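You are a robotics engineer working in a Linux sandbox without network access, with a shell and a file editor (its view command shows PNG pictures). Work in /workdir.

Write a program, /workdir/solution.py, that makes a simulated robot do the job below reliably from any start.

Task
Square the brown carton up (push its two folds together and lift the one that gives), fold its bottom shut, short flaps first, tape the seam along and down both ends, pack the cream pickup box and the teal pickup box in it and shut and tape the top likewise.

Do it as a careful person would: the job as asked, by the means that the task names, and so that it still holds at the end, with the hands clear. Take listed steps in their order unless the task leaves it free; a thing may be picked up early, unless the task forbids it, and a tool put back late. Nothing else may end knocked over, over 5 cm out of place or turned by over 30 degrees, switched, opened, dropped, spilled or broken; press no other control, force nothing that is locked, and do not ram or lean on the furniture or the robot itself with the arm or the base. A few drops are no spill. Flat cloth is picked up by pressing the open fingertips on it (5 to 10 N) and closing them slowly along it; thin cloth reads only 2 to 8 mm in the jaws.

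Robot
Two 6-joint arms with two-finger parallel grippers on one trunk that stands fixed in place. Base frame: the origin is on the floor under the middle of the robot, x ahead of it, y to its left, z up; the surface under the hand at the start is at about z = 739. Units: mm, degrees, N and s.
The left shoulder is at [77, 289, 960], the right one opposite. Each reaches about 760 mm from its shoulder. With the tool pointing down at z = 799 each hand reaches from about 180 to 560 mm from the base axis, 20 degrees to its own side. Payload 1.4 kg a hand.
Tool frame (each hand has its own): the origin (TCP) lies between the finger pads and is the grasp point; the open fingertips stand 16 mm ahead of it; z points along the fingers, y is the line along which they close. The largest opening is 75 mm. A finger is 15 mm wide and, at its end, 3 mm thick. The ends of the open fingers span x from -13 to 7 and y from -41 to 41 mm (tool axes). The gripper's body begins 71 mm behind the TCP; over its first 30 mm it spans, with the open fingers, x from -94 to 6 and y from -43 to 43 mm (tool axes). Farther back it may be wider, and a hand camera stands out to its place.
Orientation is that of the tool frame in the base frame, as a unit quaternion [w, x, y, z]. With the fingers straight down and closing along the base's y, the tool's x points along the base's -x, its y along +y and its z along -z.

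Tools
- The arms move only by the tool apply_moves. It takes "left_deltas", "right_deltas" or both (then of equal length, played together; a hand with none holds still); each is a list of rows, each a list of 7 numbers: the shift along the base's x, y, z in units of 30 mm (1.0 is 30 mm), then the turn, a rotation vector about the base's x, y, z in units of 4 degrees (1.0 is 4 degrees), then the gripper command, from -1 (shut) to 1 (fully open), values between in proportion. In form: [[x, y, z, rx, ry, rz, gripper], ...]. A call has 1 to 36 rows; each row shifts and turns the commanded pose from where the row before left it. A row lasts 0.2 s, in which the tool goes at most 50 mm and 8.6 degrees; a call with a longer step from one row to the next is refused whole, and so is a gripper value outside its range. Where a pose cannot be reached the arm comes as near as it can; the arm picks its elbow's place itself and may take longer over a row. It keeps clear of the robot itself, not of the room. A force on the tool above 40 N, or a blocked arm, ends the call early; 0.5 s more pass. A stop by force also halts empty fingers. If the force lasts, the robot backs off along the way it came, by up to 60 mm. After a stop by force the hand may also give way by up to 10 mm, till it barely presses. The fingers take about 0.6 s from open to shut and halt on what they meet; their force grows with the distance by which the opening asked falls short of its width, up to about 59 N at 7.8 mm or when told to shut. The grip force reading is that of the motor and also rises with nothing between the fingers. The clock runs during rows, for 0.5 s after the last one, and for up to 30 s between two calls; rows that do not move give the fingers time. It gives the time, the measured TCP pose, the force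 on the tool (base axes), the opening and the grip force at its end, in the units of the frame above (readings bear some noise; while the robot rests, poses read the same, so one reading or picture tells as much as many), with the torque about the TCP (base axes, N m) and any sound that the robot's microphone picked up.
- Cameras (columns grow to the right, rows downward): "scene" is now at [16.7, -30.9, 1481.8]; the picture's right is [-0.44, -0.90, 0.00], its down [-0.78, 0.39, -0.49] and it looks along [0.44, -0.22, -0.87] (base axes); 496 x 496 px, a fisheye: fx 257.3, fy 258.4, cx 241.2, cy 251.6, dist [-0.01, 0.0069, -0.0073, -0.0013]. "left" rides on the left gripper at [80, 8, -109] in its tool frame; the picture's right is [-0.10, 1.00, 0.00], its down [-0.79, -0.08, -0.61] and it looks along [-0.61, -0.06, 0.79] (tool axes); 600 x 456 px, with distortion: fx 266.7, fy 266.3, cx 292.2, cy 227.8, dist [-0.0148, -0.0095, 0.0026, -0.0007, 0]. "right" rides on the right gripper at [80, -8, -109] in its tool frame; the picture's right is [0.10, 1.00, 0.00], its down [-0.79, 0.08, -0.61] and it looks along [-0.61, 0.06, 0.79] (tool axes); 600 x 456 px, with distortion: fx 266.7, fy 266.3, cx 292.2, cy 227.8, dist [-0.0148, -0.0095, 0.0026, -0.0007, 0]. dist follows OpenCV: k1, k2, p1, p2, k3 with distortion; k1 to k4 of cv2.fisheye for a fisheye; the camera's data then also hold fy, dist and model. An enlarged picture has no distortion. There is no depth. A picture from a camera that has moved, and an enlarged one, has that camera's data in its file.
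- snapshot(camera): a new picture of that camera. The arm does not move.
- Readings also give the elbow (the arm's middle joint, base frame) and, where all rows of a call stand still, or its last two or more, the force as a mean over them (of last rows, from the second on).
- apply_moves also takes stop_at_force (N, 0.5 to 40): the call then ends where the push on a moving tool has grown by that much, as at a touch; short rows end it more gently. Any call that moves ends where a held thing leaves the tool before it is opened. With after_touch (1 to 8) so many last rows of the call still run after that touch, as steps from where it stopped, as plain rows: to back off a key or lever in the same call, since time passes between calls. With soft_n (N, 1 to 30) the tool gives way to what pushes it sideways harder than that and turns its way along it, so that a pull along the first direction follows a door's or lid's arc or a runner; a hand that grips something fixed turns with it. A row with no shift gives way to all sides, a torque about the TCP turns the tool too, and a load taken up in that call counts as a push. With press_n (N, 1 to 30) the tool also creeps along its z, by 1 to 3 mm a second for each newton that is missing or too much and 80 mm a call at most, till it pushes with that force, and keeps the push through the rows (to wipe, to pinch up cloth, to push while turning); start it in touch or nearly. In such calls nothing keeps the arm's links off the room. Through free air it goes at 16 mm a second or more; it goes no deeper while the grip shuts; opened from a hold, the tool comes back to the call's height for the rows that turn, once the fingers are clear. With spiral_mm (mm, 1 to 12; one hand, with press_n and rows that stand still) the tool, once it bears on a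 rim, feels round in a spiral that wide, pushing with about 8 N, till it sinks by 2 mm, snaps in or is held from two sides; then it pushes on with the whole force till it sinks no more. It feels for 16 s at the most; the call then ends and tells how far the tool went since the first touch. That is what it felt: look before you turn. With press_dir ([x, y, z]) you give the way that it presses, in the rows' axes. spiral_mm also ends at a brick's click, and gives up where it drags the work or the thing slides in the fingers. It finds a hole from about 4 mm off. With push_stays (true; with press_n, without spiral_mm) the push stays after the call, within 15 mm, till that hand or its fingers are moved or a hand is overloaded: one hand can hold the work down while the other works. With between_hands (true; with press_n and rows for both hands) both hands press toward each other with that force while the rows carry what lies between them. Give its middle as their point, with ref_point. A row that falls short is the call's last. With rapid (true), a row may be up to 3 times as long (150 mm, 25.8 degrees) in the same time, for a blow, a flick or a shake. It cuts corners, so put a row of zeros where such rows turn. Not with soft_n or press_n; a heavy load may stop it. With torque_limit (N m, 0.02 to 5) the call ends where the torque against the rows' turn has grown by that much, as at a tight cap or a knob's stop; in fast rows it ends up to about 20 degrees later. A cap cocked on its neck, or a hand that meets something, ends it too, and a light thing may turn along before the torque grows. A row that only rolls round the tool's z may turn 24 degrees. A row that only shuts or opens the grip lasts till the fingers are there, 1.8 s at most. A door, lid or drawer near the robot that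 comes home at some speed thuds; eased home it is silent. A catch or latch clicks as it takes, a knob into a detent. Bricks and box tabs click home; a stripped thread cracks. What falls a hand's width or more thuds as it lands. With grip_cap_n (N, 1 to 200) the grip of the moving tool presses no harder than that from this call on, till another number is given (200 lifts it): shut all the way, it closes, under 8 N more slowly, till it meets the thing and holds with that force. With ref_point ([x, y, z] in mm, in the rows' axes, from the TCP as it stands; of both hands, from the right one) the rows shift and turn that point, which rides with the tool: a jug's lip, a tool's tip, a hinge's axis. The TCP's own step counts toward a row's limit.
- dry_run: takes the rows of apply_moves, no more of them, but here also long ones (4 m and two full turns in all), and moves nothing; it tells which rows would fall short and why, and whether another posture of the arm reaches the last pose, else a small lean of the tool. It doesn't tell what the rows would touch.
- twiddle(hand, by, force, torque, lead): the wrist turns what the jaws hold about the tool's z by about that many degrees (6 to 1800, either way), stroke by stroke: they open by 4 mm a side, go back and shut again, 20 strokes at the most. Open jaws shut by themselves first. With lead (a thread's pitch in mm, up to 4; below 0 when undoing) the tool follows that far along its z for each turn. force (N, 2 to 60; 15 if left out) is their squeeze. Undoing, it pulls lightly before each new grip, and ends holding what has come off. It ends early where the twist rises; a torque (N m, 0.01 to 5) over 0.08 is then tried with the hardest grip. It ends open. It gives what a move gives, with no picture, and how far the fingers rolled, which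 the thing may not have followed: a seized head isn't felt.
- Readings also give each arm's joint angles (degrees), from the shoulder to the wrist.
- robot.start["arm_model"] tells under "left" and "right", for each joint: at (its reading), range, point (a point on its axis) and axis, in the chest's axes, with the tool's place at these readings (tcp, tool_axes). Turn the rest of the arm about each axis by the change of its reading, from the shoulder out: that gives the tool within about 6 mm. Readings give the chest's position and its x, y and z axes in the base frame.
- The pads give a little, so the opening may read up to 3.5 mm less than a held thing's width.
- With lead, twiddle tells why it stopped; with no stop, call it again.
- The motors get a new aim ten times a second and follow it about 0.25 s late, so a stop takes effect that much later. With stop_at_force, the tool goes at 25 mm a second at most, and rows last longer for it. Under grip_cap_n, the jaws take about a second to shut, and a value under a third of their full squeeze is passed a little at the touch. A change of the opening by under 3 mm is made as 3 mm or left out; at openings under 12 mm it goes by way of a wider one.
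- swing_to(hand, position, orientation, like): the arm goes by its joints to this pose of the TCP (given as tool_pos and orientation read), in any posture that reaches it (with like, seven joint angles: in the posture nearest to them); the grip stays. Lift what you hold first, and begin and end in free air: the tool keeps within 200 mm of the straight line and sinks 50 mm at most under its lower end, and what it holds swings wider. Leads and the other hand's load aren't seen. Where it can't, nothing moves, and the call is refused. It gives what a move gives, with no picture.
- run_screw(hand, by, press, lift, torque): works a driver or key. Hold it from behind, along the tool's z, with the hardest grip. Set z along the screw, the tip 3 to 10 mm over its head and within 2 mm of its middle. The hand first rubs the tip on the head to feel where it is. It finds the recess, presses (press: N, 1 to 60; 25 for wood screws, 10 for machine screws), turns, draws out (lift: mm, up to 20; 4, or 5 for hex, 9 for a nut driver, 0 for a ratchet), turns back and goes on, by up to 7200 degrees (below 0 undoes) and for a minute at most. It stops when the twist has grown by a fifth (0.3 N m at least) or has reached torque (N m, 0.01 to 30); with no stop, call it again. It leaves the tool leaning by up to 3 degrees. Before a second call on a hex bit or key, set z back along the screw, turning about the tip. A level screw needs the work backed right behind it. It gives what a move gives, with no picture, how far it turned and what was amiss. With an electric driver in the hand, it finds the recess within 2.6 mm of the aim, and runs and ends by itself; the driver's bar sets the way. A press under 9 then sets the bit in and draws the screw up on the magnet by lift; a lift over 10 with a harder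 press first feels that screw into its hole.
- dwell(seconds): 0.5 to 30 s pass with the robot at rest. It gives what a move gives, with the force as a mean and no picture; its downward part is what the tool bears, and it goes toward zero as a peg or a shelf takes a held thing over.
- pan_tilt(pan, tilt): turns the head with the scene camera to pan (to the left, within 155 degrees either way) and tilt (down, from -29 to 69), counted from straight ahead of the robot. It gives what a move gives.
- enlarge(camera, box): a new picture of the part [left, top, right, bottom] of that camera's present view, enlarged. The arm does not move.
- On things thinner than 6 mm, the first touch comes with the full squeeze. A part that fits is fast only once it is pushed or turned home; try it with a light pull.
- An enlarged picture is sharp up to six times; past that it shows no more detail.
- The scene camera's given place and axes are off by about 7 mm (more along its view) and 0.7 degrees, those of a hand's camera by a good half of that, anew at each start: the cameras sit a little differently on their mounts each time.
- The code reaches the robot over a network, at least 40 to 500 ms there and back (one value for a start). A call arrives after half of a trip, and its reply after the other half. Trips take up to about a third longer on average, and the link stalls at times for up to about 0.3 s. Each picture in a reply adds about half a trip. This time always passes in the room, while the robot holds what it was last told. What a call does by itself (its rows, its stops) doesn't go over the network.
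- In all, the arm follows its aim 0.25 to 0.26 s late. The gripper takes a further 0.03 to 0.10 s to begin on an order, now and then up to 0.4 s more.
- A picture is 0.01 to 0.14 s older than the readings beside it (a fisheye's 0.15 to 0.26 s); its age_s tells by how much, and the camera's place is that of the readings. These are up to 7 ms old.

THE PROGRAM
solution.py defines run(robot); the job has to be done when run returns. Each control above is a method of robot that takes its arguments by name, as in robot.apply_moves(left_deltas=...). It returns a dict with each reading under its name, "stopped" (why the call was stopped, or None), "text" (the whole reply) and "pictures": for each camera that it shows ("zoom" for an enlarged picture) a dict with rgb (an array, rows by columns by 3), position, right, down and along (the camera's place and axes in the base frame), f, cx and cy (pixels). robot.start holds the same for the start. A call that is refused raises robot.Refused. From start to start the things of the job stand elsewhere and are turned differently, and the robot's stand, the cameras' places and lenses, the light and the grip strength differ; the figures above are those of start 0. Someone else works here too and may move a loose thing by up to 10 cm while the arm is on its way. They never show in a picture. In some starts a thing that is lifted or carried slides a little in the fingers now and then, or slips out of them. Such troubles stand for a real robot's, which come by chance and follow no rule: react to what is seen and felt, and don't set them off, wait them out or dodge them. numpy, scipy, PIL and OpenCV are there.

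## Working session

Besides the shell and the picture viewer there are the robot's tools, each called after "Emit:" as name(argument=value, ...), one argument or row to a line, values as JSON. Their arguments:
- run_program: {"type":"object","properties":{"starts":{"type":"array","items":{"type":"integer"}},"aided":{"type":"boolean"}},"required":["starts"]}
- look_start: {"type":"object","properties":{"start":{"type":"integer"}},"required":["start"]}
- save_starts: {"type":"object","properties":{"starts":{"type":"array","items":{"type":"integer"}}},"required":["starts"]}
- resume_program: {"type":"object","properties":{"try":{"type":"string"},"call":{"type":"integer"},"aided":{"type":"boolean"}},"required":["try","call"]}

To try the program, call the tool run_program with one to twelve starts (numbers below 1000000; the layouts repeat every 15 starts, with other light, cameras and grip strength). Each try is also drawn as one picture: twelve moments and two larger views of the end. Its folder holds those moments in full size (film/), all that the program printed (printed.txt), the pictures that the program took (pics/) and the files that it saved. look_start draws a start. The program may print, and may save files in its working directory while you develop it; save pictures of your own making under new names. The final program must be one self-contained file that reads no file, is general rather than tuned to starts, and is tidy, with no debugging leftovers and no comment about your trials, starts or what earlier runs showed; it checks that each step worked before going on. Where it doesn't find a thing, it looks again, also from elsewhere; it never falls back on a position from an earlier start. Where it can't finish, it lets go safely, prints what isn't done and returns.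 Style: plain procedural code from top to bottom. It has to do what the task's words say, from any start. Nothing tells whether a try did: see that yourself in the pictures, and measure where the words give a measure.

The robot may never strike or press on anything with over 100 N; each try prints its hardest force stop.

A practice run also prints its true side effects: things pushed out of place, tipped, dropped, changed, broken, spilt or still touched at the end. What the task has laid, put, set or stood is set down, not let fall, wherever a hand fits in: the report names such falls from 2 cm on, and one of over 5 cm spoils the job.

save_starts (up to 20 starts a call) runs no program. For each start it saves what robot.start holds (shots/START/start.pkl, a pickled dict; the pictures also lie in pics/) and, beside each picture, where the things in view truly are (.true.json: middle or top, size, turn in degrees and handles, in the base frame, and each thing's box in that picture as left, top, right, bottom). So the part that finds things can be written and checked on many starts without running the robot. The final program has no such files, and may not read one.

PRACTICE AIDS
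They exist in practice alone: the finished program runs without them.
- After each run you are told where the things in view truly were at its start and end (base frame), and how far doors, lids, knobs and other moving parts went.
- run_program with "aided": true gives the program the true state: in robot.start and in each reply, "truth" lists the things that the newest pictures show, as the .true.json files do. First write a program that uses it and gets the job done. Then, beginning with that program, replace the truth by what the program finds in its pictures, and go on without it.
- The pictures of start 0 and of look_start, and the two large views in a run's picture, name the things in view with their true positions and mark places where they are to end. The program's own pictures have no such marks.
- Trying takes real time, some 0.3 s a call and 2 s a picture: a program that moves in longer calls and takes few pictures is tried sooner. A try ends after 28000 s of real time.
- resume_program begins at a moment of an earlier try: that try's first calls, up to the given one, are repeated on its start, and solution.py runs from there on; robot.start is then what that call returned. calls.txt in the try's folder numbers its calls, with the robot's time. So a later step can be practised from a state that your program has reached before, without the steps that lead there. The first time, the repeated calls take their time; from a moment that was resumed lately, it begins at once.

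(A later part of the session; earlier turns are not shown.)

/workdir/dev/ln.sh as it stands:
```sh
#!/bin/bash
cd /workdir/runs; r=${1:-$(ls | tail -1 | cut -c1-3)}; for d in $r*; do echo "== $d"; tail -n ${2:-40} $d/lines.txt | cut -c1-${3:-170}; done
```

```bash
/workdir/dev/ln.sh
```

```text
== 053_start12
t188 #1 lying_car 428 52 728 -89 2 0.35 
t188 #2 lying_car 429 52 728 -89 2 0.40 
t196 #3 lying_car 429 52 728 -89 2 0.40 
t212 #5 lying_car 428 56 728 -88 22 0.41 lw=22
t217 #6 lying_car 428 56 728 -88 22 0.39 lw=22
!!! reach (-13, 'right', 3, array([42., 80., 21., 78.,  2., 40.])) [('square_up', 1025), ('overbend', 999)]
t246 #8 lying_car 427 60 728 -87 -2 0.23 lw=92
t246 #9 lying_car 427 48 728 -87 -2 0.26 lw=92
t252 #10 lying_car 404 179 728 -92 -2 0.27 lw=33
t252 #12 lying_car 398 183 728 -88 85 0.29 lw=34
t261 #13 lying_car 284 290 728 -89 86 0.17 lw=54
t266 #14 lying_car 390 53 728 -90 84 0.22 lw=54
hand, known)
                         ~~~~~^^^^^^^^^^^^^^^^^^^^^^^^^^^^^^^^^^^^^^^^^^
  File "solution.py", line 1096, in sight
    v,s,p=_sight(model,*a); FITS.append((len(PICS)-1,model.__name__,v)); N=world.get('seen') or {}
          ~~~~~~^^^^^^^^^^
  File "solution.py", line 732, in sight
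    points = corners(model(values))
                     ~~~~~^^^^^^^^
  File "solution.py", line 618, in standing_carton
    return carton_blocks(values[:3], turn(values[3] * Z), values[4], values[5:])
  File "solution.py", line 603, in carton_blocks
    for up, angle in ((Z, flaps[i]), (-Z, flaps[4 + i])):
                          ~~~~~^^^
IndexError: index 0 is out of bounds for axis 0 with size 0
```

```bash
cd /workdir; ls; ls src dev; wc -l src/*.py
```

```text
__pycache__
dev
m.png
pics
runs
shots
solution.py
src
start0
summ.py
dev:
F.pkl
R7.pkl
_res.py
ba0.py
ba1.py
ba2.py
ba3.py
ba4.py
ba5.py
ba6.py
ba7.py
cam.py
crop.py
dbg.py
e1.py
e2.py
e3.py
e4.py
e5.py
e6.py
e7.py
e8.py
e9.py
f1.py
f2.py
f3.py
f4.py
f5.py
f6.py
f7.py
fake.py
fake2.py
fl.py
g0.py
gen.py
gt.py
gun.py
hm.py
ika.py
kin.py
last.sh
lg.py
lg2.py
lib0.py
ln.sh
longflaps.py
m2.py
m3.py
mk.sh
mk2.sh
mont.py
off.py
off2.py
ov.py
res.py
res2.py
scan.py
scan2.py
scan3.py
shortflaps.py
sq.py
standup.py
sv.py
sw.py
sw2.py
t1.py
t2.py
vz.py
z.py

src:
a_arm.py
b_cam.py
c_fit.py
d_see.py
e_take.py
f_square.py
  296 src/a_arm.py
  173 src/b_cam.py
  117 src/c_fit.py
  172 src/d_see.py
  182 src/e_take.py
  110 src/f_square.py
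 1050 total
```

```bash
cd /workdir; cat src/a_arm.py src/b_cam.py
```

```text
"""Erects a flat carton, tapes its bottom, packs two boxes in it and tapes its top.

Units are mm, degrees, N and s. Poses are true poses in the base frame unless they are called readings.
"""
import itertools

import cv2
import numpy as np
from scipy.spatial.transform import Rotation

X, Y, Z = np.eye(3)
HANDS = ("left", "right")
SIDE = {"left": 1, "right": -1}

# Joints: azimuth, shoulder, elbow, wrist pitch, wrist yaw, roll.
LOW = np.array([-140, -88, 16, -88, -88, -118.0])
HIGH = np.array([140, 118, 175, 88, 88, 118.0])
GIVE = np.degrees(1 / np.array([80, 80, 80, 10, 10, 10.0]))   # degrees per N m
STICTION = np.array([0.28, 0.7, 0.55, 0.43, 0.5, 0.38])       # degrees by which a joint trails its command
WRIST = np.array([-44, 0, -166.3])                            # in the tool frame
TCP, TIP, HEEL = np.array([[0, 0, 0], [-3, 0, 16], [-13, 0, 16.0]])   # the heel is the tip's corner away from the camera
NO_PUSH = np.zeros(6)
PARK = (12, 5, 88, 70, 0, 0)

world = {}
arms = {}
things = {}


class Failed(Exception):
    """A step could not be done."""


# ---------------------------------------------------------------- geometry

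def unit(v):
    v = np.asarray(v, float)
    return v / np.linalg.norm(v, axis=-1, keepdims=True)


def norm(v):
    return np.linalg.norm(v, axis=-1)


def sin(a):
    return np.sin(np.radians(a))


def cos(a):
    return np.cos(np.radians(a))


def wrap(a, period=360):
    return (a + period / 2) % period - period / 2


def heading(a):
    return np.array([cos(a), sin(a), 0.0])


def azimuth(v):
    return float(np.degrees(np.arctan2(v[1], v[0])))


def turn(vector):
    return Rotation.from_rotvec(np.radians(vector)).as_matrix()


def turn_of(matrix):
    return np.degrees(Rotation.from_matrix(matrix).as_rotvec())


def frame(z, x):
    """Tool axes with the fingers along z and the camera toward x."""
    z = unit(z)
    x = unit(x - z * (x @ z))
    return np.column_stack([x, np.cross(z, x), z])


def leaning(toward, tilt):
    """Tool axes with the fingers tilted from straight down toward a level direction, the camera underneath."""
    return frame(toward * sin(tilt) - Z * cos(tilt), -toward * cos(tilt) - Z * sin(tilt))


# ---------------------------------------------------------------- the arms' model

def forward(hand, q):
    """The tool's position and axes, and a point and the axis of each joint."""
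    base = world["chest"] + [60, 300 * SIDE[hand], 0]
    out, across = heading(q[0]), heading(q[0] + 90)
    bend, pitch = q[1] + q[2], q[1] + q[2] + q[3] - 90
    shoulder = base + 20 * out
    elbow = shoulder + 264 * (out * sin(q[1]) + Z * cos(q[1]))
    forearm = elbow + out * (245 * sin(bend) - 60 * cos(bend)) + Z * (245 * cos(bend) + 60 * sin(bend))
    ahead, up = out * cos(pitch) - Z * sin(pitch), out * sin(pitch) + Z * cos(pitch)
    wrist = forearm + 74 * ahead
    z, side = ahead * cos(q[4]) + across * sin(q[4]), across * cos(q[4]) - ahead * sin(q[4])
    axes = np.column_stack([side * sin(q[5]) - up * cos(q[5]), side * cos(q[5]) + up * sin(q[5]), z])
    return (wrist - axes @ WRIST, axes, np.array([base, shoulder, elbow, forearm, wrist, wrist]),
            np.array([Z, across, across, across, up, z]))


def inverse(hand, p, axes):
    """The joint angles for a pose, and how far they are from their limits (below 0: out of reach)."""
    wrist = p + axes @ WRIST - world["chest"] - [60, 300 * SIDE[hand], 0]
    az = azimuth(wrist)
    local = turn(-az * Z) @ axes
    yaw = np.degrees(np.arcsin(np.clip(local[1, 2], -1, 1)))
    pitch = np.degrees(np.arctan2(-local[2, 2], local[0, 2]))
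    x = (turn(pitch * Y) @ turn(yaw * Z)).T @ local[:, 0]
    r, height = np.hypot(wrist[0], wrist[1]) - 20 - 74 * cos(pitch), wrist[2] + 74 * sin(pitch)
    upper, lower = 264, np.hypot(245, 60)
    d = np.clip(np.hypot(r, height), 30, upper + lower - 1)
    shoulder = np.degrees(np.arctan2(r, height) - np.arccos((upper ** 2 + d * d - lower ** 2) / (2 * upper * d)))
    elbow = 180 + np.degrees(np.arctan2(60, 245) - np.arccos((upper ** 2 + lower ** 2 - d * d) / (2 * upper * lower)))
    q = np.array([az, shoulder, elbow, wrap(pitch + 90 - shoulder - elbow), yaw, np.degrees(np.arctan2(x[1], -x[2]))])
    beyond = np.hypot(r, height) - d
    return q, -beyond if beyond > 0 else min((q - LOW).min(), (HIGH - q).min())


def from_shoulder(hand, place):
    return np.array([place[0] - 60, place[1] - 300 * SIDE[hand], 0])


def torques(hand, q, push):
    """The joint torques that the arm's weight puts on it, and those that a push and the load in the hand call for."""
    p, axes, points, pins = forward(hand, q)
    masses = [((points[1] + points[2]) / 2, 12, 1), ((points[2] + points[3]) / 2, 9, 2), (points[4], 4, 3),
              (p + axes @ [-44, 0, -130], 3.5, 4), (p + axes @ [-35, 0, -80], 6, 5)]
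    levers = np.cross(pins, Z)
    own = sum(((at - points) * levers).sum(1) * weight * (np.arange(6) <= link) for at, weight, link in masses)
    weight, at = arms[hand]["load"]
    asked = np.cross(pins, p - points) @ push[:3] + pins @ push[3:] - ((p + axes @ at - points) * levers).sum(1) * weight
    return own / 1000, asked / 1000


def flex(torque):
    """How far the links lie past their motors under these torques."""
    return 0.07 * GIVE * torque + 0.17 * np.tanh(torque / 0.15)


def reading(hand):
    w, x, y, z = world["reply"][hand + "_orientation"]
    return np.array(world["reply"][hand + "_tool_pos"], float), Rotation.from_quat([x, y, z, w]).as_matrix()


def gap(hand):
    return world["reply"][hand + "_finger_gap"]


def strain(hand):
    """The torques that the soft joints bear, told from how far they stand off their commands."""
    arm = arms[hand]
    return (inverse(hand, *arm["command"])[0] - inverse(hand, *reading(hand))[0] - arm["lag"]) / GIVE


def where(hand, at=None):
    """The tool's true pose, or the true place of a point of it."""
    q = inverse(hand, *reading(hand))[0]
    p, axes = forward(hand, q + arms[hand]["offset"] + flex(torques(hand, q, NO_PUSH)[0] - strain(hand)))[:2]
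    p = p + arms[hand]["stand"]
    return (p, axes) if at is None else p + axes @ at


def pushing(hand, at=TIP):
    """The force with which a point of the tool presses on something."""
    q = inverse(hand, *reading(hand))[0]
    p, axes, points, pins = forward(hand, q)
    trust = GIVE / STICTION
    levers = np.cross(pins, p + axes @ at - points) / 1000
    return np.linalg.lstsq(levers * trust[:, None], (strain(hand) - torques(hand, q, NO_PUSH)[1]) * trust, rcond=None)[0]


# ---------------------------------------------------------------- moving

def aim(place, axes, opening=None, force=(0, 0, 0), at=TIP):
    """A waypoint: the tool's point `at` is at `place` and presses with `force`; the jaws stand `opening` apart."""
    lever = axes @ at
    return np.asarray(place, float) - lever, axes, opening, np.r_[force, np.cross(lever, force)]


def shifted(hand, shift=(0, 0, 0), opening=None):
    """A waypoint without a push, beside the last one."""
    p, axes = arms[hand]["goal"][:2]
    return p + shift, axes, opening, NO_PUSH


def margin(hand, waypoints):
    return min(inverse(hand, *w[:2])[1] for w in waypoints)


def command_for(hand, p, axes, push, held_strain):
    """The command that brings the tool truly to a pose, allowing for offsets, softness and friction."""
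    arm = arms[hand]
    q = inverse(hand, p - arm["stand"], axes)[0]
    own, asked = torques(hand, q, push)
    if held_strain is not None:
        asked = held_strain
    motor = q - arm["offset"] - flex(own - asked)
    arm["lag"] = np.clip(arm["lag"] + 2 * (motor - arm["motor"]), -STICTION, STICTION)
    arm["motor"] = motor
    return forward(hand, np.clip(motor + GIVE * asked + arm["lag"], LOW + 1, HIGH - 1))[:2]


def send(rows, **options):
    """Plays rows of apply_moves. Returns whether all of them ran."""
    for first in range(0, len(next(iter(rows.values()))), 36):
        part = {hand: np.array(rows[hand][first:first + 36]) for hand in rows}
        reply = world["reply"] = world["robot"].apply_moves(**{hand + "_deltas": part[hand].tolist() for hand in part}, **options)
        cut = bool(reply["stopped"]) or "out of reach" in reply["text"] or "would meet" in reply["text"]
        for hand in part:
            p, axes = arms[hand]["command"]
            for row in part[hand]:
                p, axes = p + row[:3] * 30, turn(row[3:6] * 4) @ axes
            arms[hand]["command"] = p, axes
            if cut:
                take_stock(hand)
        if cut:
            return False
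    return True


def take_stock(hand):
    """Starts the bookkeeping of a hand afresh from its readings."""
    arm = arms[hand]
    arm.update(command=reading(hand), lag=np.zeros(6), motor=inverse(hand, *reading(hand))[0])
    arm["goal"] = (*where(hand), arm["goal"][2], NO_PUSH)


def move(left=None, right=None, speed=150, rate=36, firm=0, **options):
    """Takes the hands through waypoints in step. With firm, they keep up the push that they meet, up to that force."""
    paths = {hand: path if isinstance(path, list) else [path] for hand, path in zip(HANDS, (left, right)) if path}
    held = {hand: strain(hand) * min(1, firm / (norm(pushing(hand)) + 0.01)) if firm else None for hand in paths}
    last = {hand: arms[hand]["command"] for hand in paths}
    rows = {hand: [] for hand in paths}
    for i in range(max(len(path) for path in paths.values())):
        legs = {}
        for hand, path in paths.items():
            a, b = arms[hand]["goal"], path[min(i, len(path) - 1)]
            b = arms[hand]["goal"] = (b[0], b[1], a[2] if b[2] is None else b[2], b[3])
            legs[hand] = a, b, turn_of(b[1] @ a[1].T)
        count = max(1 + int(5 * max(norm(b[0] - a[0]) / speed, norm(twist) / rate)) for a, b, twist in legs.values())
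        for s in np.arange(1, count + 1) / count:
            steps = {}
            for hand, (a, b, twist) in legs.items():
                p, axes = command_for(hand, a[0] + s * (b[0] - a[0]), turn(s * twist) @ a[1], a[3] + s * (b[3] - a[3]), held[hand])
                steps[hand] = np.r_[(p - last[hand][0]) / 30, turn_of(axes @ last[hand][1].T) / 4]
                last[hand] = p, axes
            parts = max(1 + int(max(norm(step[:3]) / 1.6, norm(step[3:]) / 2.1)) for step in steps.values())
            for hand, step in steps.items():
                rows[hand] += [np.r_[step / parts, np.clip(legs[hand][1][2] / 37.5 - 1, -1, 1)]] * parts
    return send(rows, **options)


def move_both(pairs, **how):
    return move([pair[0] for pair in pairs], [pair[1] for pair in pairs], **how)


def by_joints(hand, waypoint):
    """Waypoints that lead from the last one to this one with all joints turning evenly."""
    a, b = inverse(hand, *arms[hand]["goal"][:2])[0], inverse(hand, *waypoint[:2])[0]
    return [(*forward(hand, a + (b - a) * s)[:2], waypoint[2], NO_PUSH) for s in (0.2, 0.4, 0.6, 0.8)] + [waypoint]


def posture(hand, q, opening=0):
    """The waypoint at the left arm's joint angles q, mirrored for the right arm."""
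    side = SIDE[hand]
    return (*forward(hand, np.array(q, float) * [side, 1, 1, 1, side, side])[:2], opening, NO_PUSH)


def fly(**goals):
    """Takes hands through free air to their goals, and there corrects the bookkeeping of their commands."""
    move(**{hand: by_joints(hand, goal) for hand, goal in goals.items()}, speed=220, rate=42)
    for hand, goal in goals.items():
        arm = arms[hand]
        (p, axes), (due, due_axes) = reading(hand), forward(hand, arm["motor"])[:2]
        if norm(p - due) > 4 or norm(turn_of(axes @ due_axes.T)) > 1.2:
            arm["command"] = arm["command"][0] + p - due, axes @ due_axes.T @ arm["command"][1]


def park(*hands):
    fly(**{hand: posture(hand, PARK, None) for hand in hands})


def wait(seconds):
    world["reply"] = world["robot"].dwell(seconds=seconds)


def set_up(robot):
    world.update(robot=robot, reply=robot.start, chest=np.array(robot.start["chest position"], float))
    for hand in HANDS:
        arms[hand] = {"offset": np.zeros(6), "mount": np.zeros(6), "stand": np.zeros(3), "load": (0, TIP),
                      "goal": (None, None, gap(hand))}
        take_stock(hand)


# ---------------------------------------------------------------- cameras

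def picture(reply):
    """The one picture of a reply, with its camera as given."""
    given = next(iter(reply["pictures"].values()))
    u, _, v = np.linalg.svd(np.column_stack([given["right"], given["down"], given["along"]]))
    return {"rgb": np.ascontiguousarray(given["rgb"]), "place": np.array(given["position"], float), "axes": u @ v,
            "focal": np.array([given["f"], given.get("fy", given["f"])]), "middle": np.array([given["cx"], given["cy"]]),
            "model": given.get("model"), "dist": given.get("dist"), "arms": arm_blocks()}


def project(pic, points):
    local = (points - pic["place"]) @ pic["axes"]
    x, y, z = local[..., 0], local[..., 1], local[..., 2]
    if pic["model"] == "fisheye":
        r = np.hypot(x, y) + 1e-9
        angle = np.arctan2(r, z)
        scale = angle * np.polyval([*pic["dist"][::-1], 1], angle ** 2) / r
        x, y = x * scale, y * scale
    else:
        x, y = x / np.maximum(z, 1e-3), y / np.maximum(z, 1e-3)
        if pic["model"] == "radial":
            k1, k2, p1, p2, k3 = pic["dist"]
            r2 = np.minimum(x * x + y * y, 3)
            scale = np.polyval([k3, k2, k1, 1], r2)
            x, y = x * scale + 2 * p1 * x * y + p2 * (r2 + 2 * x * x), y * scale + p1 * (r2 + 2 * y * y) + 2 * p2 * x * y
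    return np.stack([x, y], -1) * pic["focal"] + pic["middle"]


def sample(image, pixels):
    pixels = pixels.astype(np.float32)
    return cv2.remap(image, pixels[..., 0], pixels[..., 1], cv2.INTER_LINEAR)


def sheet(corner, across, down, width, height):
    """A grid of points on a plane."""
    return corner + np.arange(width)[None, :, None] * across + np.arange(height)[:, None, None] * down


def head_corrected(pic, error):
    return {**pic, "place": pic["place"] + error[:3], "axes": turn(error[3:]) @ pic["axes"]}


def hand_corrected(pic, arm):
    """A hand's picture with its camera put where it truly was."""
    hand, q = pic["hand"], pic["joints"]
    (p0, axes0), (p1, axes1) = forward(hand, q)[:2], forward(hand, q + arm["offset"] + pic["flex"])[:2]
    return {**pic, "place": p1 + arm["stand"] + axes1 @ (axes0.T @ (pic["place"] - p0) + arm["mount"][:3]),
            "axes": axes1 @ turn(arm["mount"][3:]) @ axes0.T @ pic["axes"]}


def look(at, radius):
    """An enlarged picture from the head of what lies within a radius of a place."""
    wide = world["wide"]
    half = np.degrees(np.arctan(radius / norm(at - wide["place"]))) * np.radians(wide["focal"][0])
    middle = np.clip(project(wide, np.array(at, float)), half, wide["rgb"].shape[0] - half - 1)
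    box = np.r_[middle - half, middle + half].astype(int).tolist()
    return head_corrected(picture(world["robot"].enlarge(camera="scene", box=box)), world["head error"])


def look_from(hand):
    """A picture from a hand, with its camera as read."""
    q = inverse(hand, *reading(hand))[0]
    bent = flex(torques(hand, q, NO_PUSH)[0] - strain(hand)) - [0.16 * arms[hand]["lag"][0] / STICTION[0], 0, 0, 0, 0, 0]
    return {**picture(world["robot"].snapshot(camera=hand)), "hand": hand, "joints": q, "flex": bent}


# ---------------------------------------------------------------- calibration

def features(pic, plane):
    """Upright SIFT features of a picture laid on a plane: their places on it, their pixels and their descriptors."""
    pixels = project(pic, sheet(*plane))
    grey = cv2.cvtColor(pic["rgb"], cv2.COLOR_RGB2GRAY)
    free = np.full(grey.shape, 255, np.uint8)
    if "hand" in pic:
        cv2.fillPoly(free, [np.array([(290, 180), (390, 320), (470, 330), (470, 456), (110, 456), (110, 330), (190, 320)])], 0)
    flat, sift = sample(grey, pixels), cv2.SIFT_create(contrastThreshold=0.02)
    found = sift.detect(flat, cv2.erode(sample(free, pixels), np.ones((9, 9), np.uint8)))
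    found = list({k.pt: cv2.KeyPoint(*k.pt, k.size, 0, k.response, k.octave) for k in found if k.size < 20}.values())
    if not found:
        return np.zeros((0, 3)), np.zeros((0, 2)), np.zeros((0, 128))
    found, descriptors = sift.compute(flat, found)
    places = plane[0] + np.array([k.pt for k in found]) @ np.array(plane[1:3])
    return places, project(pic, places), descriptors


def match(heads, views):
    """Features of the head's pictures, and their sightings in the hands' pictures as (view, feature, column, row)."""
    slope = unit([0.25, 0, 1])
    planes = [(np.array([800, 600, 750.0]), -Y, -X, 1300, 650), (np.array([620, 350, 740]) + slope * 380, -Y, -slope, 700, 480)]
    eye, points, sightings = heads[0]["place"], [], []
    for plane in planes:
        places, _, known = (np.vstack(part) for part in zip(*(features(pic, plane) for pic in heads)))
        for i, view in enumerate(views):
            seen, pixels, descriptors = features(view, plane)
            unlike = np.sqrt(np.maximum(0, (descriptors ** 2).sum(1)[:, None] + (known ** 2).sum(1) - 2 * descriptors @ known.T))
            off_plane = abs(unit(seen - view["place"]) @ unit(np.cross(places - eye, view["place"] - eye)).T)
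            unlike[(off_plane > 0.16) | (norm(seen[:, None] - places) > 170)] = 1e4
            for row, pixel in zip(unlike, pixels):
                j = row.argmin()
                if row[j] < 230 and row[j] < 0.75 * row[norm(places - places[j]) > 4].min():
                    sightings.append((i, len(points) + j, *pixel))
        points += list(places)
    return np.array(points), np.array(sightings)


def arm_errors(errors, hand):
    own = errors[6 + 15 * HANDS.index(hand):]
    return {"offset": own[:6], "mount": own[6:12], "stand": own[12:15]}


def adjust(eye, views, points, sightings):
    """Fits joint offsets, camera mounts and feature depths to the sightings. Also counts each view's good ones."""
    view = sightings[:, 0].astype(int)
    used, point = np.unique(sightings[:, 1].astype(int), return_inverse=True)
    rays, guess = unit(points[used] - eye), norm(points[used] - eye)
    spread = np.array([5, 4, 6] + [0.4] * 3 + ([1, 0.7, 0.7, 2, 2, 2] + [2.3] * 3 + [0.23] * 3 + [7] * 3) * 2)

    def places(errors, depth):
        return eye + errors[:3] + rays @ turn(errors[3:6]).T * depth[:, None]

    def misses(errors, depth):
        spots, result = places(errors, depth), np.zeros((len(view), 2))
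        for i, pic in enumerate(views):
            result[view == i] = project(hand_corrected(pic, arm_errors(errors, pic["hand"])), spots[point[view == i]])
        return np.clip(result - sightings[:, 2:], -300, 300)

    errors, depth = np.zeros(36), guess.copy()
    for scale in np.repeat([25, 10, 4, 2, 1.2], 4):
        miss = misses(errors, depth)
        weight = 1 / (1 + (norm(miss) / scale) ** 2) ** 2 / scale ** 2
        weight *= np.minimum(1, 25 / (np.bincount(view, weight) * scale ** 2 + 1))[view]
        by_error = np.stack([(misses(errors + step * 1e-3, depth) - miss) * 1e3 for step in np.eye(36)], -1)
        by_depth = (misses(errors, depth + 1e-3) - miss) * 1e3
        link = np.zeros((len(depth), 36))
        np.add.at(link, point, np.einsum("n,nki,nk->ni", weight, by_error, by_depth))
        firmness = np.bincount(point, weight * (by_depth ** 2).sum(1)) + 1e-5
        pull = np.bincount(point, weight * (by_depth * miss).sum(1)) + 1e-5 * (depth - guess)
        normal = np.einsum("n,nki,nkj->ij", weight, by_error, by_error) + np.diag(spread ** -2.0) - link.T @ (link / firmness[:, None])
        slope = np.einsum("n,nki,nk->i", weight, by_error, miss) + errors / spread ** 2 - link.T @ (pull / firmness)
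        step = -np.linalg.solve(normal, slope)
        errors, depth = errors + step, depth + np.clip(-(pull + link @ step) / firmness, -60, 60)
    return errors, np.bincount(view, norm(misses(errors, depth)) < 2, len(views))


SURVEY = [(-6, 19, 95, 65, -16, -5), (-29, 24, 90, 68, -10, -11), (-21, 26, 104, 50, -28, 22), (-15, 22, 79, 80, 17, 70),
          (-20, 20, 106, 50, 9, 93), (-35, 1, 119, 27, 33, 62), (-13, 7, 129, 26, -6, -19), (-14, 32, 101, 58, -13, -46),
          (-7, 16, 112, 41, -48, -69), (0, 5, 129, 15, -46, -67)]


def calibrate():
    """Finds the joints' offsets and the cameras' true places from what all three cameras see of the table."""
    world["robot"].pan_tilt(pan=0, tilt=62)
    park(*HANDS)
    world.update({"wide": picture(world["robot"].snapshot(camera="scene")), "head error": np.zeros(6)})
    heads = [look(np.array([540, y, 780]), 340) for y in (200, -220)]
    views = []
    for q in SURVEY:
        fly(**{hand: posture(hand, q) for hand in HANDS})
        wait(0.5)
        views += [look_from(hand) for hand in HANDS]
    park(*HANDS)
    errors, counts = adjust(heads[0]["place"], views, *match(heads, views))
    for i, hand in enumerate(HANDS):
        if (counts[i::2] >= 8).sum() < 4:
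            raise Failed("the %s hand's camera could not be matched to the head's" % hand)
        arms[hand].update(arm_errors(errors, hand))
        arms[hand]["goal"] = (*where(hand), 0, NO_PUSH)
    world["head error"] = errors[:6]
    world["wide"] = head_corrected(world["wide"], errors[:6])
    return [head_corrected(pic, errors[:6]) for pic in heads] + [hand_corrected(pic, arms[pic["hand"]]) for pic in views]
```

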